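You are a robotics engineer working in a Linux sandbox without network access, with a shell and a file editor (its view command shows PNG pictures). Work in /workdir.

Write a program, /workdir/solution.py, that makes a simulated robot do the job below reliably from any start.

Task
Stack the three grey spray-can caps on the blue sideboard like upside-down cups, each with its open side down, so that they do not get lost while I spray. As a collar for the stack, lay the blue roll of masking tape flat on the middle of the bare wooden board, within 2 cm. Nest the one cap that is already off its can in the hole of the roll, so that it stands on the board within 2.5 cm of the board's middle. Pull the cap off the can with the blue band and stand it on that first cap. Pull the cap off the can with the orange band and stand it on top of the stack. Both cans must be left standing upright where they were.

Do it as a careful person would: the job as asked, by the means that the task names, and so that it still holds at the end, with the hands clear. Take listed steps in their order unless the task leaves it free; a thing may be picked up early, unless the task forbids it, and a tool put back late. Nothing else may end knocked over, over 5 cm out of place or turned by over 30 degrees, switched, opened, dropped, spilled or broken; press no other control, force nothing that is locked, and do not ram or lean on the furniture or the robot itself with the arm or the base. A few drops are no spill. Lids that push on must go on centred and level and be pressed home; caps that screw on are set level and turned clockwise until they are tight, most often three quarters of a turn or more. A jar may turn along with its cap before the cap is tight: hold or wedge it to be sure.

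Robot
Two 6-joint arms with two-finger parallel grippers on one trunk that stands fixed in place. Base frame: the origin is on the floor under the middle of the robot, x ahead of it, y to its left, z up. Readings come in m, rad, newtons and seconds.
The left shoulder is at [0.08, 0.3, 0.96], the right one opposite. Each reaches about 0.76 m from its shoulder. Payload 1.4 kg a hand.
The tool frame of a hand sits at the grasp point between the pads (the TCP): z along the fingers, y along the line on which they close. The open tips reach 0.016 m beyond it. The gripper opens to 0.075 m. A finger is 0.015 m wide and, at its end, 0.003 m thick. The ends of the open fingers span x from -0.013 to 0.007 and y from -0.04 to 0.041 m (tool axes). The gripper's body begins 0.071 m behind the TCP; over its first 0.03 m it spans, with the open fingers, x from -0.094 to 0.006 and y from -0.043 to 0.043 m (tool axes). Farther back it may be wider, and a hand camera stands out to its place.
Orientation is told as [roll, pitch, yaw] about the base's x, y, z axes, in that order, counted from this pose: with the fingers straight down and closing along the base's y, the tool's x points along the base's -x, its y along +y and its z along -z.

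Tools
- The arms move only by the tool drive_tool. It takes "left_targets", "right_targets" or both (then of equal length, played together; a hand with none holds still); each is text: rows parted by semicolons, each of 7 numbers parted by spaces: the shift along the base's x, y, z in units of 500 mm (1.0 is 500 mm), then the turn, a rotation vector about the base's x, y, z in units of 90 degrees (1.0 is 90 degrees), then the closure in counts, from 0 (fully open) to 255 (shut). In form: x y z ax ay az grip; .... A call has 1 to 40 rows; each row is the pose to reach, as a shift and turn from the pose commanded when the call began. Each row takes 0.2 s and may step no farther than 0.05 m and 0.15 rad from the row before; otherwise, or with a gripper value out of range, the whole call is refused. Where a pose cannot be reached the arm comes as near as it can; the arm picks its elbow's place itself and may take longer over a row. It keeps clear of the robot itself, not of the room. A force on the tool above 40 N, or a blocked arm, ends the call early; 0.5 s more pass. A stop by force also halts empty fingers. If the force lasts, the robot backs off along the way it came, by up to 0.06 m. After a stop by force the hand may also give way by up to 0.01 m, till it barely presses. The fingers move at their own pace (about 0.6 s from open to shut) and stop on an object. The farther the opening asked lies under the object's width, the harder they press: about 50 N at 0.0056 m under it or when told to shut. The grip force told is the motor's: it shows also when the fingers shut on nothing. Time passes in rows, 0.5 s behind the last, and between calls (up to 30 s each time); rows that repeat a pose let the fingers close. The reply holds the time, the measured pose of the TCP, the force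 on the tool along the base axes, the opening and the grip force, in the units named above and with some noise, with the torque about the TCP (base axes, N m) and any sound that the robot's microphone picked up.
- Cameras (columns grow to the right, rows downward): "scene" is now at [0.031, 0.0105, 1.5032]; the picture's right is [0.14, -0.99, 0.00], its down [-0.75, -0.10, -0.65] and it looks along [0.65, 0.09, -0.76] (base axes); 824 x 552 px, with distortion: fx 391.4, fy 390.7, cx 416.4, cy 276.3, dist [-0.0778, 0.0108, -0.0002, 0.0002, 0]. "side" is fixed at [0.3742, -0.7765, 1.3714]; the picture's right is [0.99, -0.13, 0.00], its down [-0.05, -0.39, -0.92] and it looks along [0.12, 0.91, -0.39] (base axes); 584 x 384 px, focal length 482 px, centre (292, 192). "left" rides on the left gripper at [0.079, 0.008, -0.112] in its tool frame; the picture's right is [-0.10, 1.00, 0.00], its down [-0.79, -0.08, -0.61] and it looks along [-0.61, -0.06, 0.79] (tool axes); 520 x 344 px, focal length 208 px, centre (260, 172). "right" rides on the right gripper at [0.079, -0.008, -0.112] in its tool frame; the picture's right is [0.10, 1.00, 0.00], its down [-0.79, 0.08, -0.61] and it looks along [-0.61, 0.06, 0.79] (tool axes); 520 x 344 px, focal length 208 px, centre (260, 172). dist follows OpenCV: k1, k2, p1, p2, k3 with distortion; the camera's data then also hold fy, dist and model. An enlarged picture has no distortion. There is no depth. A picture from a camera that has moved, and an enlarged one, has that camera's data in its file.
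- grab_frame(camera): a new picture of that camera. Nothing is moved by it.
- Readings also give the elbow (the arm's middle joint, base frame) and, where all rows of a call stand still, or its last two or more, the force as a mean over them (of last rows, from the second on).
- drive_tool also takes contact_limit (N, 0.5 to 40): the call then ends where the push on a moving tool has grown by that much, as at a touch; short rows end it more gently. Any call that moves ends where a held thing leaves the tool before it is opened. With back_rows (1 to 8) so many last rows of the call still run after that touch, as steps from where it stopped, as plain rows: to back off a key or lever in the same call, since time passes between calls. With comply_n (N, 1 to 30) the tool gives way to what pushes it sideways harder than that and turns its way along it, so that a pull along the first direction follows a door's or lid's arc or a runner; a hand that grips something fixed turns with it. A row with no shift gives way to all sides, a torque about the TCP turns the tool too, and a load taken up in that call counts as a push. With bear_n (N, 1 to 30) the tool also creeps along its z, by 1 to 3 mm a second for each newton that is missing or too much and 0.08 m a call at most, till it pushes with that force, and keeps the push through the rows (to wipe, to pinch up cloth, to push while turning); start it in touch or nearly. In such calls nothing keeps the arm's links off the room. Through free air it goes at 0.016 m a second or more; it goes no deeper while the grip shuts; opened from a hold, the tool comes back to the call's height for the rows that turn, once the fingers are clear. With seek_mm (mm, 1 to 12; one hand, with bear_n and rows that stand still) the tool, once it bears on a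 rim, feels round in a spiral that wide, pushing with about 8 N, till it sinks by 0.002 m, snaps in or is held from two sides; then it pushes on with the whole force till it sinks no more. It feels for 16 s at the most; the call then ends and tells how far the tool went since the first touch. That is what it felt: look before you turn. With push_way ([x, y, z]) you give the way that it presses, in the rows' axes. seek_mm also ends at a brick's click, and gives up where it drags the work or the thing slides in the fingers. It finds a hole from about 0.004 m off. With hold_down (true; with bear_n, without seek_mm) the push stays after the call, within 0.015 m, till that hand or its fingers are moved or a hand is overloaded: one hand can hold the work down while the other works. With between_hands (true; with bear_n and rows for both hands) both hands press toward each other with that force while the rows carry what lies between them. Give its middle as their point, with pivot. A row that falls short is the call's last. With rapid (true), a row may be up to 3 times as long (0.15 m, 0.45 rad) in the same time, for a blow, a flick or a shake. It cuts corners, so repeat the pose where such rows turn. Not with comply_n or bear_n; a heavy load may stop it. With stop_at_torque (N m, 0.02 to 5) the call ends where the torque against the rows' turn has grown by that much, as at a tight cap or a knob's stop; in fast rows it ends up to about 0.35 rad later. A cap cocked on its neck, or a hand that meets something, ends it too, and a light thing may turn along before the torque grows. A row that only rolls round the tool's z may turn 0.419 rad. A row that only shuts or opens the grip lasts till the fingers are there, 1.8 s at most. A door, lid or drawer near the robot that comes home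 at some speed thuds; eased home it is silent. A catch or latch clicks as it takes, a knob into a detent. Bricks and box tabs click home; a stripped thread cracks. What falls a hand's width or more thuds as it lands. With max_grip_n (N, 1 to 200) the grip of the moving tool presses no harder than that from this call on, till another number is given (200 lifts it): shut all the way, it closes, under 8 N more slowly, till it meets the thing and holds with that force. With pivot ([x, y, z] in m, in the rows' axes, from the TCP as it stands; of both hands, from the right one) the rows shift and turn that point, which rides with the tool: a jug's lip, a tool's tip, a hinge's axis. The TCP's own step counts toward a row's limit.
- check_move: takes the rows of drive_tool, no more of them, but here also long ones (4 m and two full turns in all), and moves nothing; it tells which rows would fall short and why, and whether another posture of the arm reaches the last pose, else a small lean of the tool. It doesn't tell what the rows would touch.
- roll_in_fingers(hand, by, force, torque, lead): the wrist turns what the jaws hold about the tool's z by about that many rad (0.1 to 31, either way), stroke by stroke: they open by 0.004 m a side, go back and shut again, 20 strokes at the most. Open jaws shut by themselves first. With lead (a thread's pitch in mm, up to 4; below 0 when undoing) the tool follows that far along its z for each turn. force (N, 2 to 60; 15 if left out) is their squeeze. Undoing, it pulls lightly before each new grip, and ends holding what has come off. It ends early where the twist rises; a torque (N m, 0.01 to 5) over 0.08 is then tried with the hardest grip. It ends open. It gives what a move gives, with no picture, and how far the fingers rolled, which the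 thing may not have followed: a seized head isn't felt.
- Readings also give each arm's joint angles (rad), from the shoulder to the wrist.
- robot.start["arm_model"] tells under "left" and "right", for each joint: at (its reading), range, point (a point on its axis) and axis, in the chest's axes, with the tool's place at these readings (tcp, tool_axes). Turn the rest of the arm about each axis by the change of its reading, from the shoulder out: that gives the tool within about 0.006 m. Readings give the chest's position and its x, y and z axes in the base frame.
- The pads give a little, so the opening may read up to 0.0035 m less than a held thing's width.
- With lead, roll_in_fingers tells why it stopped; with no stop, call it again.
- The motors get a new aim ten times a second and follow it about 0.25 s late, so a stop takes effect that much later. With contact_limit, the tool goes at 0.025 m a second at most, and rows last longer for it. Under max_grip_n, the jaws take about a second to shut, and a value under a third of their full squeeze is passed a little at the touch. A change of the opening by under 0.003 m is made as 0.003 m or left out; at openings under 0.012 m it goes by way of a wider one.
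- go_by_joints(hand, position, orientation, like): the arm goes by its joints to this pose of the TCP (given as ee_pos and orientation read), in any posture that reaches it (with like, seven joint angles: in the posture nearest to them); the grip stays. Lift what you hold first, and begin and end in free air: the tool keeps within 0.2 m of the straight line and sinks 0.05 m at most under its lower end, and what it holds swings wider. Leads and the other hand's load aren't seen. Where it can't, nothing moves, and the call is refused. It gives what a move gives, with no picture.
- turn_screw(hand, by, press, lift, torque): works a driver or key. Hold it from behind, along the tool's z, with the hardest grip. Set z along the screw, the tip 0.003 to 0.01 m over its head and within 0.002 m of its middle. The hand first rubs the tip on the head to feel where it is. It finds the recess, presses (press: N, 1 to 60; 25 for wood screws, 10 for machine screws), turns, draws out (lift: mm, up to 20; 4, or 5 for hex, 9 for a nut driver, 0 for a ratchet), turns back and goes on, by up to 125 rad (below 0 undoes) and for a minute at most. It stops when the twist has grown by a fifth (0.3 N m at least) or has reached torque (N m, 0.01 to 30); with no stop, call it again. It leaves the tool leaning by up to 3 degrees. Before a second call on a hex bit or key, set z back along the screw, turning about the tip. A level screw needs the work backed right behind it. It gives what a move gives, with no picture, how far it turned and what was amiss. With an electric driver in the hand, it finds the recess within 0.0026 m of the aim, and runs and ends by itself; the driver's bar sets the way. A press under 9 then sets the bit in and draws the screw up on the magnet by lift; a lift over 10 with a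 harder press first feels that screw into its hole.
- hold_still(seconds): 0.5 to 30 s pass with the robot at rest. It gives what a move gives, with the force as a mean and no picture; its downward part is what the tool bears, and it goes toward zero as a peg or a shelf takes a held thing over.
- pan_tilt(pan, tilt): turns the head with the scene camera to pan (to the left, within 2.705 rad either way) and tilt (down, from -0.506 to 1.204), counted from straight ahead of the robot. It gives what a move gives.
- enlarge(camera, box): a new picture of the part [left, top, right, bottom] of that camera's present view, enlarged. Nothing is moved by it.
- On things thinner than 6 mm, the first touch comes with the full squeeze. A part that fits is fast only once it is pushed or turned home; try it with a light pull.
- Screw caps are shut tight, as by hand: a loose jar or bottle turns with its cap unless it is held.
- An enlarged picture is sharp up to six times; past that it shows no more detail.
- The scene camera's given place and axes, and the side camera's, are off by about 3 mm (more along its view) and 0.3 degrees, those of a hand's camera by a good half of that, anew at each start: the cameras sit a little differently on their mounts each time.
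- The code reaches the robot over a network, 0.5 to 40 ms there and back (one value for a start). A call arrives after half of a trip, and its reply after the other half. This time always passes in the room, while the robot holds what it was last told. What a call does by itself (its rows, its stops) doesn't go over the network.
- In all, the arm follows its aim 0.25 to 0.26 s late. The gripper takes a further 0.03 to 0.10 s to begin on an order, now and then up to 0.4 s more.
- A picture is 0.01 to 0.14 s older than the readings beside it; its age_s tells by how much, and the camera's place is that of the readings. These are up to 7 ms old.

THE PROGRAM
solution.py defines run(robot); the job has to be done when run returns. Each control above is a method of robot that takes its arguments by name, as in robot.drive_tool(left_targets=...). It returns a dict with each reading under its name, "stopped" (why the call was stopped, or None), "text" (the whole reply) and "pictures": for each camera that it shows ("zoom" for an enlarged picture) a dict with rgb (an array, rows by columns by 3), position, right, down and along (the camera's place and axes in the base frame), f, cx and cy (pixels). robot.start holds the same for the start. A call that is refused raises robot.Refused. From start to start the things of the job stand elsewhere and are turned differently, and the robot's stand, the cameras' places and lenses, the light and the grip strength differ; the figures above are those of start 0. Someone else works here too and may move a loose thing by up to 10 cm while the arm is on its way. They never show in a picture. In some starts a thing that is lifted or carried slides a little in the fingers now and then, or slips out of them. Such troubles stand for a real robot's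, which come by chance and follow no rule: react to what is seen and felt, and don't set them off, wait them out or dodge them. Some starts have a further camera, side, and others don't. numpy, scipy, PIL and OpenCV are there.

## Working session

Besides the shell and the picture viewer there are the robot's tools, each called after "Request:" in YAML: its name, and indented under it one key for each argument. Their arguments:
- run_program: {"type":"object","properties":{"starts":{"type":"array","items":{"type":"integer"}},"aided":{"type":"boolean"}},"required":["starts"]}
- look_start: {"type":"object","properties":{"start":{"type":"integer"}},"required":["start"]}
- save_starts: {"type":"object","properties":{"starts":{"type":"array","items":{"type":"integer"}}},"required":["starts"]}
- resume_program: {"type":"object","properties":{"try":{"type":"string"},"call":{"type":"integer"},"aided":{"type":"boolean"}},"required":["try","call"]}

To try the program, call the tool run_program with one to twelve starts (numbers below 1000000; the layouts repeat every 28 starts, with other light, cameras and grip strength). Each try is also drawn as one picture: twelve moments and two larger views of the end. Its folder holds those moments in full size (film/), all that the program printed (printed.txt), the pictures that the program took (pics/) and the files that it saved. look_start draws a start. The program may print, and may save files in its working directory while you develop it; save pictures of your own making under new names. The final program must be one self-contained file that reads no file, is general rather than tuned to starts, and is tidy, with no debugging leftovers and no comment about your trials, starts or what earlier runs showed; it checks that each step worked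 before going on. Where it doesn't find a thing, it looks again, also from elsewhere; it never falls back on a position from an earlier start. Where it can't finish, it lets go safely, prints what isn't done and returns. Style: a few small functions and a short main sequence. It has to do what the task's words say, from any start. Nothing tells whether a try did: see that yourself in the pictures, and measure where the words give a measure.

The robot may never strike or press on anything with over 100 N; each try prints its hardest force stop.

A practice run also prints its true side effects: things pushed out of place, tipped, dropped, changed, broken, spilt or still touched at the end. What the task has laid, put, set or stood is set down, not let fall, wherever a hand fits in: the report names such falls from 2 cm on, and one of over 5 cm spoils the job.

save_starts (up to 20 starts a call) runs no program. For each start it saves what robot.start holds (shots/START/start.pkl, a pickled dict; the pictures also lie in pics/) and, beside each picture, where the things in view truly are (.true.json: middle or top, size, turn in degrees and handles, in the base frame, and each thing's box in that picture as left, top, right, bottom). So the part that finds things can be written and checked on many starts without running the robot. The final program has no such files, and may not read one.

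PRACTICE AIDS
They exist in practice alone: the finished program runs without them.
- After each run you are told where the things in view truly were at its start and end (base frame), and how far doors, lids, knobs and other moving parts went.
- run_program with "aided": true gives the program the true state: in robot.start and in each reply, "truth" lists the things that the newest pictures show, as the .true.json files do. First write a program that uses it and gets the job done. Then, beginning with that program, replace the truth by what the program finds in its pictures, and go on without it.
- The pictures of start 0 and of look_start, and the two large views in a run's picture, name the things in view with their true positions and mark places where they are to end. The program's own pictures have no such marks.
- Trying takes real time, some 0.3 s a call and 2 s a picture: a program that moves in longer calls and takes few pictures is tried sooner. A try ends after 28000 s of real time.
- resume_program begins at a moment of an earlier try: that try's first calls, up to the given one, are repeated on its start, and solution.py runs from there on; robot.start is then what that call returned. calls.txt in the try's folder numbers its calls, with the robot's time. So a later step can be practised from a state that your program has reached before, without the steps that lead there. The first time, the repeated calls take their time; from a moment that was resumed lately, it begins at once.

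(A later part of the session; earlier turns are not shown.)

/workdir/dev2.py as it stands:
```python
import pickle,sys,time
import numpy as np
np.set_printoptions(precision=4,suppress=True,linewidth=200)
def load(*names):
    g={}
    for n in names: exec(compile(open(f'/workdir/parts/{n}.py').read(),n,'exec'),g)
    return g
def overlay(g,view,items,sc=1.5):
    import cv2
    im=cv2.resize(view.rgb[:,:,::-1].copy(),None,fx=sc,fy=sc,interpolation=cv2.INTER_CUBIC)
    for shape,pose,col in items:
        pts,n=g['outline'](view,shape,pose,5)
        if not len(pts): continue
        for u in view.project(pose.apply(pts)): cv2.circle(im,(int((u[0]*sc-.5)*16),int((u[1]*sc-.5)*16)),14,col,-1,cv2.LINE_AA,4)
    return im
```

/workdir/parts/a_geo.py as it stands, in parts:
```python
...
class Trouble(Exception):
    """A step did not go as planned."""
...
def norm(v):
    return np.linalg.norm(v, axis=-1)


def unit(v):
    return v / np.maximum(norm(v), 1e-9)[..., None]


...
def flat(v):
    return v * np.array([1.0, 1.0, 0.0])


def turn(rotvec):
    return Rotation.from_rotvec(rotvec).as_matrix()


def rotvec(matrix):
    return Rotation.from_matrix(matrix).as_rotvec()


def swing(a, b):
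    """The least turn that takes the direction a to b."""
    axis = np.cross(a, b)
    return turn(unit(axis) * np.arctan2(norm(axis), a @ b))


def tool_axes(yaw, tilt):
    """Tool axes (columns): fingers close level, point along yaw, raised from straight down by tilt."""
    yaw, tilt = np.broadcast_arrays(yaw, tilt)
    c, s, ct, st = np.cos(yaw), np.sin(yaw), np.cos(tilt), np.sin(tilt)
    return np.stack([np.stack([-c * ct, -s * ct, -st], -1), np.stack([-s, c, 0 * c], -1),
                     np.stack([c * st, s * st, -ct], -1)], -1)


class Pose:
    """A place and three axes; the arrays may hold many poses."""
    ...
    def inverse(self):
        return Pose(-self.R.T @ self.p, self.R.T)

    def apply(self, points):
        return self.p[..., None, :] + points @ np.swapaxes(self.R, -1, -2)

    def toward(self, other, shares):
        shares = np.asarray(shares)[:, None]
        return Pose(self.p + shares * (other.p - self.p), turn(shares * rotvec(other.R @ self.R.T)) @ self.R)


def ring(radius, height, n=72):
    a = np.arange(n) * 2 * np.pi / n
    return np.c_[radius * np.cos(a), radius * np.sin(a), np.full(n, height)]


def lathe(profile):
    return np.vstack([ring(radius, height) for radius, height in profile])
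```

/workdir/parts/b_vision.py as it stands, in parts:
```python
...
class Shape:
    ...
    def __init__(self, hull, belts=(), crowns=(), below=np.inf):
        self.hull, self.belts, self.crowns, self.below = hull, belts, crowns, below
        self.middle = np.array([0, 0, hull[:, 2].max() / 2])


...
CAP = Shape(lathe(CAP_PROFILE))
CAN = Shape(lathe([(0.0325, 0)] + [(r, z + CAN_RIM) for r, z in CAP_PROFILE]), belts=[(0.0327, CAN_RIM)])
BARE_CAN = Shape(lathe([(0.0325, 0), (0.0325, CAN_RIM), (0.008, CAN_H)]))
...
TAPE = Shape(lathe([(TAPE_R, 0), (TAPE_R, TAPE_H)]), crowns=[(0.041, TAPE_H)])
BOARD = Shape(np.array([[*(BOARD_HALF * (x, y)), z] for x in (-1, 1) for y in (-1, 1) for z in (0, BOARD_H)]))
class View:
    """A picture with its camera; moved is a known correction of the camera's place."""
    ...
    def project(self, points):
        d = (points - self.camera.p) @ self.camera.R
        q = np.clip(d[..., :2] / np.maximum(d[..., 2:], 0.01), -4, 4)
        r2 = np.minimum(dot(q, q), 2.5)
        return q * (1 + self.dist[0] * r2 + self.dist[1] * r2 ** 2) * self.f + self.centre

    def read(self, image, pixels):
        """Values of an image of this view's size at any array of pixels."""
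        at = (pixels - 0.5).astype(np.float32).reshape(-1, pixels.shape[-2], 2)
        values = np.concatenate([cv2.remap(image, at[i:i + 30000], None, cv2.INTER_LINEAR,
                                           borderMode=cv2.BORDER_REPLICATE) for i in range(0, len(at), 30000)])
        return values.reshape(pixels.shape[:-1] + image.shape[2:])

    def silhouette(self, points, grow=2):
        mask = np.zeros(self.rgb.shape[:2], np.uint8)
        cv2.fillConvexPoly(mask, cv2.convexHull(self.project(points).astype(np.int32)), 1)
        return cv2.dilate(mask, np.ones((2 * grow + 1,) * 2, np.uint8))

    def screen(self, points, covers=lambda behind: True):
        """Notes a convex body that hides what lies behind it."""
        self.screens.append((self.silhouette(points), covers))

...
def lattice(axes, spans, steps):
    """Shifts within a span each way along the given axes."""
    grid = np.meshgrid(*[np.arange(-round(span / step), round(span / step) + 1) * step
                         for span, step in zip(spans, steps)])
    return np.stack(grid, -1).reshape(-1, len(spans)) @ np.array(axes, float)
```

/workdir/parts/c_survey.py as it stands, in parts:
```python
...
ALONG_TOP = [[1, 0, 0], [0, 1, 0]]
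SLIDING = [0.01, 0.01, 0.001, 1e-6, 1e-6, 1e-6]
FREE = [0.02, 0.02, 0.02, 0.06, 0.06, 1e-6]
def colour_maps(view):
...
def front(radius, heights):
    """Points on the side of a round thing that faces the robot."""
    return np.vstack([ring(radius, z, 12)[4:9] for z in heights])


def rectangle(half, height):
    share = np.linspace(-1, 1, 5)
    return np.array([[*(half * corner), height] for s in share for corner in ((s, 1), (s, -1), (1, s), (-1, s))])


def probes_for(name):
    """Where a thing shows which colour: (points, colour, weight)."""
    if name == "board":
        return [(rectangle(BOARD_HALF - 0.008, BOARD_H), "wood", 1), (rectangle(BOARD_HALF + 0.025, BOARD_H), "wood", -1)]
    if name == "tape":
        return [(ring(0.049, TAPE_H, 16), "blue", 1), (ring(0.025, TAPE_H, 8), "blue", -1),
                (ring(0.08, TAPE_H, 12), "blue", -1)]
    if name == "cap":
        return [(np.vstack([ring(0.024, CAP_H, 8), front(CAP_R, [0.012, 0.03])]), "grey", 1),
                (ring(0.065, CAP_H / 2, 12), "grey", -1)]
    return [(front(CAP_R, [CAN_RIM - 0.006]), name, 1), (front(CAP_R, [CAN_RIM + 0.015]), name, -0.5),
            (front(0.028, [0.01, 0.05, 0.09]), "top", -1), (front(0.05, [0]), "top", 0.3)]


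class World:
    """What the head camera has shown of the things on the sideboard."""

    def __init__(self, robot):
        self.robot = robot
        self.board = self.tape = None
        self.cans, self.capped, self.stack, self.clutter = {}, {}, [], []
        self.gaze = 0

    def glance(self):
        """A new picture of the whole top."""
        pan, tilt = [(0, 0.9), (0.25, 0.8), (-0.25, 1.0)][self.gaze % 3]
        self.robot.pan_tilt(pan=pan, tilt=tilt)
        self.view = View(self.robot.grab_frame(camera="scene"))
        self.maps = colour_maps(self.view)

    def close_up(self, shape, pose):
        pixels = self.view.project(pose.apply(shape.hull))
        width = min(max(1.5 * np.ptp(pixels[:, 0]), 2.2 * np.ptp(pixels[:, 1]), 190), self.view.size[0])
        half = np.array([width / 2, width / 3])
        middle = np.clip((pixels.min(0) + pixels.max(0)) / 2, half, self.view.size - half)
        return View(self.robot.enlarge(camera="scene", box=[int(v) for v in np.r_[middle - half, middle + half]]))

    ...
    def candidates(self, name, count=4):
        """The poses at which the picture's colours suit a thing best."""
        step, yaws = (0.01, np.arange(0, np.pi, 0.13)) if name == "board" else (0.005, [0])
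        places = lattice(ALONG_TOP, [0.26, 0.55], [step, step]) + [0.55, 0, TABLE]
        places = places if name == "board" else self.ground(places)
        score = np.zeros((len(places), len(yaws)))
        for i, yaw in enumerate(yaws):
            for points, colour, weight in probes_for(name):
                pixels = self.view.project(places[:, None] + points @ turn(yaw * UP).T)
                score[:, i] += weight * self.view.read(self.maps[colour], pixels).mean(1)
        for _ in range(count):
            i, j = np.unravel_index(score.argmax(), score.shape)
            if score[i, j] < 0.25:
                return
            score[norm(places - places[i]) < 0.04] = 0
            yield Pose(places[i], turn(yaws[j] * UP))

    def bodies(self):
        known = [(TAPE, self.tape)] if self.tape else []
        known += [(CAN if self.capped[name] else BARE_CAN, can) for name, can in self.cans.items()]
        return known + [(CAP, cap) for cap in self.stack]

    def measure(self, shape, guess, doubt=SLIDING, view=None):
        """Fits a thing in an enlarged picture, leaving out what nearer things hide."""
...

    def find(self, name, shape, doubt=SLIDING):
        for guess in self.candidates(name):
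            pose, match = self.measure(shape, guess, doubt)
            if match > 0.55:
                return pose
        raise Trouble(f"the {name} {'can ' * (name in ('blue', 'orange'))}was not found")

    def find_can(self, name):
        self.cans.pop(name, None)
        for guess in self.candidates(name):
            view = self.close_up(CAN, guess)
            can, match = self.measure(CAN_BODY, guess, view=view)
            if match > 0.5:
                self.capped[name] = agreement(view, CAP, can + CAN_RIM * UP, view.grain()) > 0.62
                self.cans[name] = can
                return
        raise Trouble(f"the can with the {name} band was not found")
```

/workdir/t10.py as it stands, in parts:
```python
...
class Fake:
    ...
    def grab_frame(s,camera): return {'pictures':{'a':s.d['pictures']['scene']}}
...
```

```bash
cd /workdir; python3 - <<'E'
s=open('parts/c_survey.py').read()
a=s.index('def probes_for');b=s.index('class World')
s=s[:a]+'''def probes_for(name):
    """Where a thing shows a colour, and where it does not: (points, colour, shown)."""
    if name == "board":
        return [(rectangle(BOARD_HALF - 0.008, BOARD_H), "wood", True),
                (rectangle(BOARD_HALF + 0.025, BOARD_H), "wood", False)]
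    if name == "tape":
        return [(ring(0.049, TAPE_H, 16), "blue", True), (ring(0.025, TAPE_H, 8), "blue", False),
                (ring(0.08, TAPE_H, 12), "blue", False)]
    if name == "cap":
        return [(np.vstack([ring(0.024, CAP_H, 8), front(CAP_R, [0.012, 0.03])]), "grey", True),
                (ring(0.065, CAP_H / 2, 12), "grey", False)]
    return [(front(CAP_R, [CAN_RIM - 0.006]), name, True), (front(CAP_R, [CAN_RIM + 0.012]), name, False),
            (front(0.028, [0.01, 0.05, 0.09]), "top", False), (front(0.05, [0]), "top", True)]


'''+s[b:]
s=s.replace("score = np.zeros((len(places), len(yaws)))","score = np.ones((len(places), len(yaws)))")
s=s.replace("for points, colour, weight in","for points, colour, shown in")
s=s.replace("""                score[:, i] += weight * self.view.read(self.maps[colour], pixels).mean(1)
""","""                share = self.view.read(self.maps[colour], pixels).mean(1)
                score[:, i] *= share if shown else 1 - share
""").replace("score[i, j] < 0.25","score[i, j] < 0.12")
s=s.replace('''    def find(self, name, shape, doubt=SLIDING):
        for guess in self.candidates(name):
            pose, match = self.measure(shape, guess, doubt)
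            if match > 0.55:
                return pose
        raise Trouble(f"the {name} {'can ' * (name in ('blue', 'orange'))}was not found")
''','''    def erase(self, shape, pose):
        """Takes the colours of a thing that is accounted for out of the search."""
        rest = 1 - self.view.silhouette(pose.apply(shape.hull))
        for colour in ("grey", "blue", "orange"):
            self.maps[colour] *= rest
        self.unexplained &= rest

    def find(self, name, shape, doubt=SLIDING):
        for guess in self.candidates(name):
            pose, match = self.measure(shape, guess, doubt)
            if match > 0.55:
                return pose
        raise Trouble(f"the {name} was not found")
''')
s=s.replace('''        self.maps = colour_maps(self.view)
''','''        self.maps = colour_maps(self.view)
        self.unexplained = (self.maps["top"] < 0.1).astype(np.uint8)
''')
s=s.replace('''                self.cans[name] = can
                return
''','''                self.cans[name] = can
                return self.erase(CAN if self.capped[name] else BARE_CAN, can)
''')
s=s.replace('''        self.cans, self.capped, self.stack, self.clutter = {}, {}, [], []
''','''        self.cans, self.capped, self.stack, self.loose, self.clutter = {}, {}, [], [], []
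''').replace("for cap in self.stack]","for cap in self.stack + self.loose]")
s=s.rstrip('\n')+'''

    def find_stack(self):
        """The caps that stand in the roll, from the lowest up."""
        self.stack = []
        view = self.close_up(CAN, self.tape)
        for level in (2, 1, 0):
            top, match = self.measure(CAP, self.tape + level * CAP_H * UP, view=view)
            if match > 0.62 and norm(flat(top.p - self.tape.p)) < 0.02:
                self.stack = [top + below * CAP_H * UP for below in range(-level, 1)]
                break
        for cap in self.stack:
            self.erase(CAP, cap)

    def find_loose(self):
        self.loose = []
        for _ in range(3 - len(self.stack) - sum(self.capped.values())):
            self.loose.append(self.find("cap", CAP))
            self.erase(CAP, self.loose[-1])

    def find_clutter(self):
        """Posts that stand for whatever else is on the sideboard, as high as the picture allows it to be."""
        near = min(thing.p[0] for thing in [self.tape, *self.loose, *self.cans.values()]) - 0.03
        places = lattice(ALONG_TOP, [0.24, 0.54], [0.03, 0.03]) + [0.54, 0, TABLE]
        places = places[(places[:, 0] > near) & (places[:, 0] < self.board.p[0])]
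        column = np.arange(0.005, 0.17, 0.015)[:, None] * UP
        solid = cv2.morphologyEx(self.unexplained, cv2.MORPH_OPEN, np.ones((5, 5), np.uint8))
        heights = 0.015 * np.cumprod(self.view.read(solid, self.view.project(places[:, None] + column)), 1).sum(1)
        self.clutter = [(*place[:2], 0.02, TABLE + height) for place, height in zip(places, heights) if height > 0]

    def survey(self):
        self.glance()
        self.board = None
        self.board = self.find("board", BOARD, [0.01, 0.01, 0.001, 1e-6, 1e-6, 0.15])
        self.tape = self.find("tape", TAPE)
        self.erase(TAPE, self.tape)
        for name in ("orange", "blue"):
            self.find_can(name)
        self.find_stack()
        self.find_loose()
        self.erase(BOARD, self.board)
        if not self.clutter:
            self.find_clutter()

    def posts(self, without=()):
        """All things as upright cylinders (x, y, radius, top), but for those that stand at the given poses."""
        posts = [(*pose.p[:2], shape.radius, pose.p[2] + shape.height) for shape, pose in self.bodies()
                 if not any(norm(pose.p - other.p) < 1e-6 for other in without)]
        tiles = self.board.apply(lattice(ALONG_TOP, [0.06, 0.03], [0.06, 0.03]))
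        return np.array(posts + [(*tile[:2], 0.042, TABLE + BOARD_H) for tile in tiles] + self.clutter)

'''
open('parts/c_survey.py','w').write(s)
s=open('parts/b_vision.py').read()
s=s.replace('''        self.middle = np.array([0, 0, hull[:, 2].max() / 2])
''','''        self.radius, self.height = norm(hull[:, :2]).max(), hull[:, 2].max()
        self.middle = self.height / 2 * UP
''')
open('parts/b_vision.py','w').write(s)
E
cat > parts/d_arm.py <<'E'

# ---------------------------------------------------------------- the arms

UPPER_ARM, FOREARM = 0.264, 0.2522
FINGER_BALLS = 16


def shoulder_axis(side):
    return np.array([0.06, 0.3 * side, 0.96])


def hand_balls(side, opening):
    """Balls (x, y, z, radius) in tool axes that cover the camera, the wrist and, last, the fingers."""
    balls = [(0.086, 0.009 * side, -0.122, 0.016), (-0.1, 0, -0.165, 0.04)]
    balls += [(x, 0.1 * x * side, -0.127, 0.008) for x in (0.008, 0.032, 0.056)]
    balls += [(-0.044, 0, z, 0.032) for z in (-0.115, -0.145, -0.175, -0.205)]
    balls += [(x, y, -0.085, 0.02) for x in (-0.012, -0.044, -0.076) for y in (-0.03, 0, 0.03)]
    finger = [(-0.006, 0.012, -0.059, 0.016), (-0.035, 0.012, -0.059, 0.016), (-0.068, 0.012, -0.059, 0.016),
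              (-0.003, 0.008, -0.032, 0.012), (-0.028, 0.008, -0.032, 0.012),
              (-0.001, 0.003, -0.01, 0.009), (-0.017, 0.003, -0.01, 0.009), (-0.002, 0, 0.008, 0.009)]
    return np.array(balls + [(x, way * (opening / 2 + y), z, r) for way in (-1, 1) for x, y, z, r in finger])


def arm_posture(side, tool):
    """Centres and radii of balls along the links, and how much reach and joint range is left (m)."""
    x, y, z = (tool.R[..., i] for i in range(3))
    cross = tool.p - 0.0445 * x - 0.1655 * z
    out = unit(flat(cross - shoulder_axis(side)))
    across = np.cross(UP, out)
    link = unit(z - dot(z, across) * across)
    shoulder, wrist = shoulder_axis(side) + 0.02 * out, cross - 0.0746 * link
    span = norm(wrist - shoulder)[..., None]

    def lean(v):
        return np.arctan2(dot(v, out), v[..., 2:])

    def corner(a, b, opposite):
        return np.arccos(np.clip((a ** 2 + b ** 2 - opposite ** 2) / (2 * a * b), -1, 1))

    raise_ = lean(wrist - shoulder) - corner(span, UPPER_ARM, FOREARM)
    bend = np.pi + 0.24 - corner(UPPER_ARM, FOREARM, span)
    pitch = lean(link) % (2 * np.pi) - raise_ - bend
    roll = np.arctan2(dot(np.cross(across, link), y), dot(np.cross(across, link), x))
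    angles = [1.536 + raise_, 3.054 - bend, 1.536 - abs(pitch), 1.53 - abs(np.arcsin(dot(z, across))), 2.06 - abs(roll)]
    slack = np.minimum(UPPER_ARM + FOREARM - span, 0.1 * np.minimum.reduce(angles))[..., 0]
    upper, fore = (np.sin(a) * out + np.cos(a) * UP for a in (raise_, raise_ + bend))
    centres = [shoulder + upper * d for d in (0.14, 0.2, UPPER_ARM)] + [wrist - fore * d for d in np.arange(7) * 0.04]
    return np.stack(centres, -2), np.array([0.045, 0.045, 0.05, 0.038, 0.034, 0.035, 0.036, 0.038, 0.04, 0.042]), slack


def gap_to_posts(centres, radii, posts):
    centres, posts = centres.astype(np.float32)[..., None], posts.astype(np.float32).T
    aside = np.hypot(centres[..., 0, :] - posts[0], centres[..., 1, :] - posts[1]) - posts[2]
    above = centres[..., 2, :] - posts[3]
    gap = np.hypot(np.maximum(aside, 0), np.maximum(above, 0)) + np.minimum(np.maximum(aside, above), 0)
    return (gap.min(-1) - radii).min(-1)


def gap_to_balls(centres, radii, others, other_radii):
    squares = dot(centres, centres) + dot(others, others).T - 2 * centres @ others.T
    return ((np.sqrt(np.maximum(squares, 0)) - other_radii).min(-1) - radii).min(-1)


class Arm:
    """One arm. Its true pose is its reading, corrected by what its camera has last shown."""

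    def __init__(self, robot, name):
        self.robot, self.name, self.side = robot, name, 1 if name == "left" else -1
        self.other = None
        self.note(robot.start)
        self.command, self.correction = self.reading, Pose([0, 0, 0])
        self.width = OPEN
        self.held = self.held_at = None

    def note(self, reply):
        R = Rotation.from_euler("xyz", reply[self.name + "_orientation"]).as_matrix() @ np.diag([-1.0, 1, -1])
        self.reading = Pose(reply[self.name + "_ee_pos"], R)
        self.opening, self.force = reply[self.name + "_opening"], np.array(reply[self.name + "_ft_force"])

    @property
    def pose(self):
        return self.reading * self.correction

    def balls(self, tool):
        """Balls that cover the arm at the given tool poses, and the reach that is left there."""
        centres, radii, slack = arm_posture(self.side, tool)
        hand = hand_balls(self.side, self.width if self.held is None else self.opening)
        return np.concatenate([centres, tool.apply(hand[:, :3])], -2), np.r_[radii, hand[:, 3]], slack

    def rows_to(self, commands, step):
        rows = [self.command]
        for command in commands:
            way = max(norm(command.p - rows[-1].p), norm(rotvec(command.R @ rows[-1].R.T)) / 4)
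            count = max(int(np.ceil(way / step)), 1)
            rows += list(rows[-1].toward(command, np.arange(1, count + 1) / count))
        return rows[1:]

    def row_text(self, row):
        numbers = np.r_[(row.p - self.command.p) / 0.5, rotvec(row.R @ self.command.R.T) / (np.pi / 2)]
        return " ".join(f"{v:.5f}" for v in numbers) + f" {round(255 * (1 - self.width / OPEN))}"

    def follow(self, poses, step=0.025):
        """Moves the tool through the given true poses."""
        drive({self: self.rows_to([pose * self.correction.inverse() for pose in poses], step)})

    def settle(self, pose, tolerance=0.001, lead=0.02, rounds=10):
        """Goes to a pose and leads the command on until the soft joints have followed."""
        aim = pose * self.correction.inverse()
        if norm(aim.p - self.reading.p) > 0.012:
            self.follow([pose], 0.012)
        for _ in range(rounds):
            miss, twist, before = aim.p - self.reading.p, rotvec(aim.R @ self.reading.R.T), self.reading
            if norm(miss) < tolerance and norm(twist) < 8 * tolerance:
                return
            command = Pose(self.command.p + miss, turn(twist) @ self.command.R)
            excess = norm(command.p - aim.p) / lead
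            if excess > 1 and norm(self.command.p - aim.p) > 0.9 * lead:
                return
            drive({self: self.rows_to([aim.toward(command, [min(1, 1 / excess)])[0]], 0.012)})

    def grip(self, width, force=200):
        self.width = width
        drive({self: [self.command]}, max_grip_n=force)

    def view(self):
        view = View(self.robot.grab_frame(camera=self.name), self.pose * self.reading.inverse())
        tool, half = self.pose, self.opening / 2
        view.screen(tool.apply(np.array([(x, y, z) for x in (-0.094, 0.01) for y in (-0.05, 0.05) for z in (-0.06, -0.1)])))
        for way in (-1, 1):
            finger = [(0.01, 0, 0.017), (-0.01, 0, 0.017), (0.01, 0.005, 0.017), (0.011, 0, -0.07),
                      (-0.06, 0, -0.06), (0.011, 0.028, -0.07), (0.011, 0.028, -0.05), (-0.06, 0.028, -0.06)]
            view.screen(tool.apply((np.array(finger) + [0, half, 0]) * [1, way, 1]),
                        lambda points, way=way: way * (points - tool.p) @ tool.R[:, 1] > half + 0.002)
        return view

    def spot(self, view, shape, guess, span):
        ray = unit(guess.p + shape.middle - view.camera.p)
        across = unit(np.cross(ray, view.camera.R[:, 1]))
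        shifts = lattice([across, np.cross(ray, across), ray], [span, span, 0.8 * span], [0.0013, 0.0013, 0.004])
        return fit(view, shape, guess, FREE, shifts)

    def sight(self, shape, pose, span=0.012, view=None):
        """Corrects the arm's pose by a thing that stands at a known place; returns how far the tool was off."""
        view = view or self.view()
        if self.held:
            view.screen((self.pose * self.held_at).apply(self.held.hull))
        seen, match = self.spot(view, shape, pose, span)
        if match < 0.55:
            raise Trouble(f"the {self.name} hand does not see the thing where it was")
        before = self.pose
        true = Pose(pose.p, swing(seen.R[:, 2], pose.R[:, 2])) * Pose(-seen.p) * before
        self.correction = self.reading.inverse() * true
        return norm(true.p - before.p)

    def check_hold(self, span=0.012):
        """Measures how the held thing lies in the fingers."""
        seen, match = self.spot(self.view(), self.held, self.pose * self.held_at, span)
        if match < 0.55:
            raise Trouble(f"the {self.name} hand does not see what it holds")
        self.held_at = self.pose.inverse() * seen


def drive(moves, **options):
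    """Plays rows of commanded poses for one arm or both."""
    arm = next(iter(moves))
    count = max(map(len, moves.values()))
    for first in range(0, count, 40):
        rows = {one: (rows + rows[-1:] * count)[first:min(first + 40, count)] for one, rows in moves.items()}
        reply = arm.robot.drive_tool(**{one.name + "_targets": "; ".join(map(one.row_text, rows[one])) for one in rows},
                                     **options)
        for one in (arm, arm.other):
            one.note(reply)
        for one in rows:
            one.command = one.reading if reply["stopped"] else rows[one][-1]
        if reply["stopped"]:
            raise Trouble(reply["stopped"])

E
cat > parts/e_plan.py <<'E'

# ---------------------------------------------------------------- planning

def level_pose(numbers):
    """Tool poses from rows of x, y, z, yaw and tilt."""
    return Pose(numbers[..., :3], tool_axes(numbers[..., 3], numbers[..., 4]))


def level_numbers(pose):
    ahead = np.cross(pose.R[:, 1], UP)
    return np.r_[pose.p, np.arctan2(ahead[1], ahead[0]), np.arctan2(pose.R[:, 2] @ ahead, -pose.R[2, 2])]


def heading(arm, place):
    return np.arctan2(*(place - shoulder_axis(arm.side))[1::-1])


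def backed(pose, back, up):
    """The tool pose, drawn back level along its fingers and lifted."""
    return pose + (up * UP - back * np.cross(pose.R[..., 1], UP))


def crowding(gap):
    """The cost of passing something this closely."""
    return 30 * np.maximum(0.03 - gap, 0) + 200 * np.maximum(0.012 - gap, 0) + 1000 * np.maximum(-gap, 0)


def straining(slack):
    return 60 * np.maximum(0.015 - slack, 0) + 3000 * np.maximum(0.004 - slack, 0)


def pose_cost(arm, tool, posts, other=None, own=None):
    """How bad tool poses are for reach and room; own are posts that only the fingers may touch."""
    centres, radii, slack = arm.balls(tool)
    body, body_radii = centres[..., :-FINGER_BALLS, :], radii[:-FINGER_BALLS]
    gaps = [gap_to_posts(centres, radii, posts), (body[..., 2] - body_radii).min(-1) - TABLE + 0.01]
    if other is not None:
        gaps.append(gap_to_balls(centres, radii, *other))
    if own is not None:
        gaps.append(gap_to_posts(body, body_radii, own) + 0.012)
    return sum(map(crowding, gaps)) + straining(slack)


class Site:
    """A place at which a hand takes or leaves a thing, with the cost of each tilt and its best yaw."""

    def __init__(self, arm, grip, foot, posts, own=None, other=None, lean=0.0):
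        self.arm, self.grip, self.foot = arm, grip, foot
        turns = np.radians(np.arange(-60, 61, 5))
        yaws = heading(arm, foot) + turns
        tool = grip.pose(foot, yaws, grip.tilts[:, None])
        cost = np.maximum.reduce([pose_cost(arm, backed(tool, *stage), posts, other, own)
                                  for stage in [(0, 0), *grip.stages]]) + 0.4 * abs(turns - lean)
        self.costs, self.yaws = cost.min(1), yaws[cost.argmin(1)]

    def pose(self, choice):
        return self.grip.pose(self.foot, self.yaws[choice], self.grip.tilts[choice])


def agree_on(*sites):
    """The cost and the tool poses of the one tilt that suits all sites best."""
    grip = sites[0].grip
    costs = sum(site.costs for site in sites) + 0.5 * abs(grip.tilts - grip.best_tilt)
    return costs.min(), [site.pose(costs.argmin()) for site in sites]


class Grip:
    """How a thing is held: the TCP's height over its foot and its offset from its axis, and the way in."""

    def __init__(self, height, tilts, best_tilt, stages, aside=0.0, width=OPEN, force=20, holds=(0.055, 0.07)):
        self.height, self.aside, self.stages = height, aside, stages
        self.tilts, self.best_tilt = np.radians(np.arange(tilts[0], tilts[1] + 1, 2)), np.radians(best_tilt)
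        self.width, self.force, self.holds = width, force, holds

    def pose(self, foot, yaw, tilt):
        R = tool_axes(yaw, tilt)
        return Pose(foot + self.height * UP + self.aside * R[..., 1], R)


def route(arm, goal, posts, low=False):
    """Tool poses that lead to the goal round all things and the other arm; low keeps height and tilt."""
    ends = np.array([level_numbers(arm.pose), level_numbers(goal)])
    other = arm.other.balls(arm.other.pose)[:2]
    shares = np.linspace(0, 1, 7)[1:, None]

    def cost_of(vias):
        stops = np.concatenate([np.broadcast_to(ends[0], vias[:, :1].shape), vias,
                                np.broadcast_to(ends[1], vias[:, :1].shape)], 1)
        legs = np.diff(stops, axis=1)
        tool = level_pose(stops[:, :-1, None] + shares * legs[:, :, None])
        cost = pose_cost(arm, tool, posts, other) + (0 if low else crowding(tool.p[..., 2] - TABLE - 0.02))
        if arm.held:
            load = (tool * arm.held_at).apply(lathe([(arm.held.radius - 0.01, 0.01)])[::9])
            cost += crowding(gap_to_posts(load, 0.012, posts))
            cost += 0 if low else crowding(load[..., 2].min(-1) - TABLE - 0.01)
        return (norm(legs * [1, 1, 1, 0.15, 0.15]) * (1 + 10 * cost.mean(2))).sum(1)

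    random = np.random.default_rng(0)
    spread = np.array([0.08, 0.08, 0, 0.25, 0] if low else [0.08, 0.08, 0.08, 0.25, 0.15])
    best = ends[0] + np.array([[0.25], [0.75]]) * (ends[1] - ends[0])
    for scale in (1, 1, 0.6, 0.4, 0.25, 0.15):
        vias = best + scale * spread * random.normal(size=(60, 2, 5)) * (random.random((60, 2, 1)) < 0.8)
        vias[0] = best
        best = vias[cost_of(vias).argmin()]
    stops = np.vstack([ends[0], best, ends[1]])
    numbers = [np.linspace(a, b, int(norm((b - a) * [1, 1, 1, 0.25, 0.25]) / 0.024) + 2)[1:]
               for a, b in zip(stops, stops[1:])]
    return list(level_pose(np.vstack(numbers)[:-1])) + [goal]

E
cat > parts/f_job.py <<'E'

# ---------------------------------------------------------------- handling things

TAPE_GRIPS = [Grip(0.023, (30, 70), 45, [(0.01, 0.05), (0, 0.026)], way * 0.047, 0.042, 30, (0.012, 0.03))
              for way in (1, -1)]
LOOSE_GRIP = Grip(0.04, (40, 76), 52, [(0.045, 0.035), (0.03, 0.012)], force=15)
PULL_GRIP = Grip(0.033, (44, 84), 56, [(0.06, 0.015), (0.04, 0.003)], force=200)
CAN_GRIP = Grip(0.097, (76, 88), 80, [(0.06, 0.02), (0.04, 0.005)], force=200)


def park_pose(arm):
    place = np.array([0.3, 0.42 * arm.side, 1.08])
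    return Pose(place, tool_axes(heading(arm, place), 1.05))


def unfold(arms):
    """Lifts both hands from between the things and takes them out of the head camera's way."""
    drive({arm: arm.rows_to([Pose([*arm.pose.p[:2], 1.07], tool_axes(0, 0.6)), park_pose(arm)], 0.025) for arm in arms})


def park(arm, world):
    arm.follow(route(arm, park_pose(arm), world.posts()), 0.03)


def take(arm, world, shape, thing, grip, tool):
    """Steers the fingers round a thing by the hand's camera and shuts them."""
    arm.width = grip.width
    arm.follow(route(arm, backed(tool, *grip.stages[0]), world.posts()), 0.03)
    arm.sight(shape, thing, 0.03)
    for stage in [*grip.stages, (0, 0)]:
        for _ in range(3):
            arm.settle(backed(tool, *stage), 0.0015)
            if arm.sight(shape, thing) < 0.002:
                break
    arm.grip(0, grip.force)
    if not grip.holds[0] < arm.opening < grip.holds[1]:
        raise Trouble("the fingers did not shut on the thing")
    arm.held, arm.held_at = shape, arm.pose.inverse() * thing
    arm.check_hold()


def tool_for(arm, foot, tool):
    """The pose near the given one in which the held thing stands upright with its foot at a place."""
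    R = swing(tool.R @ arm.held_at.R[:, 2], UP) @ tool.R
    return Pose(foot - R @ arm.held_at.p, R)


def let_go(arm, grip):
    arm.held = None
    arm.grip(grip.width)


def lay_tape(arms, world):
    goal = world.board.p + BOARD_H * UP
    posts = world.posts(without=[world.tape])
    plans = [(*agree_on(Site(arm, grip, world.tape.p, posts), Site(arm, grip, goal, posts[posts[:, 3] > goal[2]])), arm, grip)
             for arm in arms for grip in TAPE_GRIPS]
    _, (pick, put), arm, grip = min(plans, key=lambda plan: plan[0])
    take(arm, world, TAPE, world.tape, grip, pick)
    arm.follow([backed(arm.pose, 0, 0.045)], 0.012)
    arm.check_hold()
    arm.follow(route(arm, tool_for(arm, goal + 0.035 * UP, put), posts), 0.02)
    arm.check_hold()
    arm.settle(tool_for(arm, goal + 0.02 * UP, put), 0.002)
    arm.sight(BOARD, world.board)
    arm.settle(tool_for(arm, goal + 0.008 * UP, put), 0.002)
    arm.settle(tool_for(arm, goal - 0.002 * UP, put), 0.002, 0.015)
    let_go(arm, grip)
    world.tape = Pose(goal)
    arm.follow([backed(arm.pose, 0.01, 0.05)], 0.012)
    return arm


def stack_site(arm, world, grip):
    foot = world.stack[-1].p + CAP_H * UP if world.stack else world.tape.p
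    posts = world.posts(without=world.stack + world.loose + [world.tape])
    return Site(arm, grip, foot, posts)


def stack_cap(arm, world, grip, put):
    """Stands the held cap in the roll or on the top cap."""
    base, under = (CAP, world.stack[-1]) if world.stack else (TAPE, world.tape)
    foot = under.p + (CAP_H * UP if world.stack else 0)
    rim = under.p + base.height * UP
    arm.follow(route(arm, backed(tool_for(arm, rim, put), 0.03, 0.025), world.posts()), 0.02)
    arm.check_hold()
    arm.sight(base, under, 0.025)
    for gap in (0.015, 0.005):
        for _ in range(4):
            arm.settle(tool_for(arm, rim + gap * UP, put), 0.0007)
            arm.check_hold(0.004)
            if arm.sight(base, under, 0.006) < 0.001:
                break
    arm.settle(tool_for(arm, foot - 0.001 * UP, put), 0.001, 0.015)
    let_go(arm, grip)
    world.stack.append(Pose(foot))
    arm.follow([backed(arm.pose, 0.05, 0.03)], 0.008)


def stack_loose_cap(arms, world):
    cap, grip = world.loose[0], LOOSE_GRIP
    plans = [(*agree_on(Site(arm, grip, cap.p, world.posts(without=[cap])), stack_site(arm, world, grip)), arm) for arm in arms]
    _, (pick, put), arm = min(plans, key=lambda plan: plan[0])
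    take(arm, world, CAP, cap, grip, pick)
    world.loose.remove(cap)
    arm.follow([backed(arm.pose, 0, 0.04)], 0.012)
    stack_cap(arm, world, grip, put)
    return arm

E
cat > harness.py <<'E'
"""dev only: builds the module from parts and logs what it does"""
import glob,pickle,time,numpy as np,cv2,os
from dev2 import overlay
np.set_printoptions(precision=4,suppress=True,linewidth=200)
def build(robot,verbose=True):
    g={}
    for f in sorted(glob.glob('/workdir/parts/*.py')): exec(compile(open(f).read(),f,'exec'),g)
    os.makedirs('fits',exist_ok=True)
    class R:
        Refused=robot.Refused;start=robot.start;n=0;truth=None;t=0;last=None
        def __getattr__(s,name):
            def call(**k):
                r=getattr(robot,name)(**k);R.n+=1;R.t=r.get('time',R.t);R.last=r
                if r.get('truth'):R.truth=r['truth']
                if r.get('stopped'):say('STOP',r['stopped'])
                for l in r['text'].split('\n'):
                    if 'sound' in l or 'heard' in l: say('SOUND',l)
                return r
            return call
    def say(*a): print('#%d %.0fs'%(R.n,R.t),*a,flush=True)
    names={id(v):k for k,v in g.items() if isinstance(v,g['Shape'])}
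    fit0=g['fit'];cnt=[0]
    def fit(view,shape,guess,doubt,*a):
        pose,q=fit0(view,shape,guess,doubt,*a);cnt[0]+=1
        tilt=np.degrees(np.arccos(min(1,pose.R[:,2]@guess.R[:,2])))
        say('  fit',names.get(id(shape)),'scene' if view.camera.p[2]>1.3 else 'hand',pose.p.round(4),'d',((pose.p-guess.p)*1e3).round(1),'tilt %.1f q %.2f'%(tilt,q))
        cv2.imwrite('fits/%03d_%03d.jpg'%(R.n,cnt[0]),overlay(g,view,[(shape,guess,(0,0,255)),(shape,pose,(0,255,0))],1.0 if view.size[0]>600 else 1.5))
        return pose,q
    g['fit']=fit
    def wrap(name):
        f=g[name]
        def w(*a,**k):
            say('>',name,*[getattr(x,'name',x) for x in a if isinstance(x,(str,g['Arm']))]);return f(*a,**k)
        g[name]=w
    for n in('take','lay_tape','stack_cap','stack_loose_cap','park','let_go','uncap','pull','set_down','stand_up','recover'):
        if n in g: wrap(n)
    A=g['Arm'];s0=A.settle;g0=A.grip
    def settle(self,pose,*a,**k):
        n=R.n;s0(self,pose,*a,**k)
        say('  settle',self.name[0],pose.p.round(3),'yt',np.degrees(g['level_numbers'](pose)[3:]).round(0),'calls',R.n-n,'miss',((self.pose.p-pose.p)*1e3).round(1),'lead',((self.command.p-self.reading.p)*1e3).round(0),'F',self.force)
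    def grip(self,*a,**k):
        g0(self,*a,**k);say('  grip',self.name[0],a,'->',self.opening,R.last[self.name+'_grasp_force'])
    A.settle=settle;A.grip=grip;g['say']=say;g['RR']=R
    return g,R()
def things(R):
    t=R.truth;t=t['things'] if isinstance(t,dict) else t
    return [(x['name'][:6],x['centre'],x['tilt']) for x in t if x['name'] in('masking tape','bare sample board','lid','spray can')]
E
cat > solution.py <<'E'
import sys; sys.path.insert(0,'/workdir')
import harness
def run(robot):
    g,robot=harness.build(robot);globals().update(g)
    arms=[Arm(robot,'left'),Arm(robot,'right')];arms[0].other,arms[1].other=arms[::-1]
    world=World(robot)
    unfold(arms);world.survey();print(np.array(world.clutter).round(2).tolist())
    park(lay_tape(arms,world),world);world.survey()
    park(stack_loose_cap(arms,world),world);world.survey()
E
```

```text
(no output)
```

Request:
run_program:
  starts: [0]
  aided: true

```text
start 0: the program crashed; ended at 9 s after 13 calls; force stops 0; side effects: none; picture: runs/008_start0/film.png
truly, at the start (base frame, m): masking tape middle [0.41, 0.242, 0.812], turned -73.0 degrees; bare sample board middle [0.649, -0.065, 0.809], turned -98.0 degrees; lid middle [0.44, -0.03, 0.826], turned 90.0 degrees; spray can middle [0.568, 0.252, 0.889], turned -36.0 degrees; lid middle [0.568, 0.252, 0.973], turned -36.0 degrees; spray can middle [0.551, -0.222, 0.889], turned 77.0 degrees; lid middle [0.551, -0.222, 0.973], turned 77.0 degrees; dial middle [0.45, 0.45, 0.848], turned to 0.0 degrees (shut 0.0, open 355.0); kitchen timer middle [0.45, 0.45, 0.817], turned 90.0 degrees; kitchen scale middle [0.64, 0.4, 0.809], turned 90.0 degrees; hand vacuum middle [0.52, -0.521, 0.876], turned 100.0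 degrees; top sideboard drawer middle [0.474, -0.15, 0.63], slid to 0.0 (shut 0.0, open 0.308)
truly, at the end (base frame, m): masking tape middle [0.41, 0.242, 0.812], turned -73.0 degrees; bare sample board middle [0.649, -0.065, 0.809], turned -98.0 degrees; lid middle [0.44, -0.03, 0.826], turned 90.0 degrees; spray can middle [0.568, 0.252, 0.889], turned -36.0 degrees; lid middle [0.568, 0.252, 0.973], turned -36.0 degrees; spray can middle [0.551, -0.222, 0.889], turned 77.0 degrees; lid middle [0.551, -0.222, 0.973], turned 77.0 degrees; hand vacuum power button middle [0.506, -0.442, 0.952], slid to -0.0 (shut 0.0, open 0.002); dial middle [0.45, 0.45, 0.848], turned to 0.0 degrees (shut 0.0, open 355.0); kitchen timer middle [0.45, 0.45, 0.817], turned 90.0 degrees; hand vacuum middle [0.52, -0.521, 0.876], turned 100.0 degrees
truly, parts that move: dial turns from 0 (shut) to 355 (open) degrees: 0 at the start, 0 to 0 on the way, 0 at the end; top sideboard drawer slides from 0 (shut) to 308 (open) mm: 0 at the start, 0 to 0 on the way, 0 at the end; hand vacuum power button slides from 0 (shut) to 2 (open) mm: -0 at the start, -0 to -0 on the way, -0 at the end
#4 5s   fit BOARD scene [ 0.6549 -0.0653  0.7944] d [14.9 -5.3 -5.6] tilt 0.0 q 0.88
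#5 5s   fit TAPE scene [0.4135 0.2415 0.795 ] d [ 3.5  1.5 -5. ] tilt 0.0 q 0.99
#6 5s   fit CAN_BODY scene [ 0.5649 -0.2259  0.8019] d [14.9 -5.9  1.9] tilt 0.0 q 0.93
#7 5s   fit CAN_BODY scene [0.5811 0.2565 0.8013] d [11.1  6.5  1.3] tilt 0.0 q 0.91
#8 5s   fit CAP scene [0.4278 0.2455 0.8974] d [14.3  4.   0.1] tilt 0.0 q 0.14
#8 5s   fit CAP scene [0.3974 0.2284 0.8462] d [-16.1 -13.1   0.1] tilt 0.0 q 0.22
#8 5s   fit CAP scene [0.4085 0.2335 0.7948] d [-5.  -8.1 -0.2] tilt 0.0 q 0.35
#9 5s   fit CAP scene [ 0.4437 -0.0303  0.7962] d [-1.3 -0.3 -3.8] tilt 0.0 q 0.99
#10 5s   fit CAP scene [ 0.5291 -0.5343  0.7998] d [-0.9 10.7 -0.2] tilt 0.0 q 0.15
#11 5s   fit CAP scene [ 0.5616 -0.5544  0.7999] d [-13.4  -4.4  -0.1] tilt 0.0 q 0.22
#12 5s   fit CAP scene [ 0.7578 -0.2955  0.7999] d [-17.2  14.5  -0.1] tilt 0.0 q 0.10
#13 5s   fit CAP scene [0.7765 0.3401 0.8   ] d [-13.5  -4.9  -0. ] tilt 0.0 q 0.13
Traceback (most recent call last):
  File "solution.py", line 7, in run
    unfold(arms);world.survey();print(np.array(world.clutter).round(2).tolist())
                 ~~~~~~~~~~~~^^
  File "/workdir/parts/c_survey.py", line 175, in survey
    self.find_loose()
    ~~~~~~~~~~~~~~~^^
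  File "/workdir/parts/c_survey.py", line 153, in find_loose
    self.loose.append(self.find("cap", CAP))
                      ~~~~~~~~~^^^^^^^^^^^^
  File "/workdir/parts/c_survey.py", line 125, in find
    raise Trouble(f"the {name} was not found")
Trouble: the cap was not found
```

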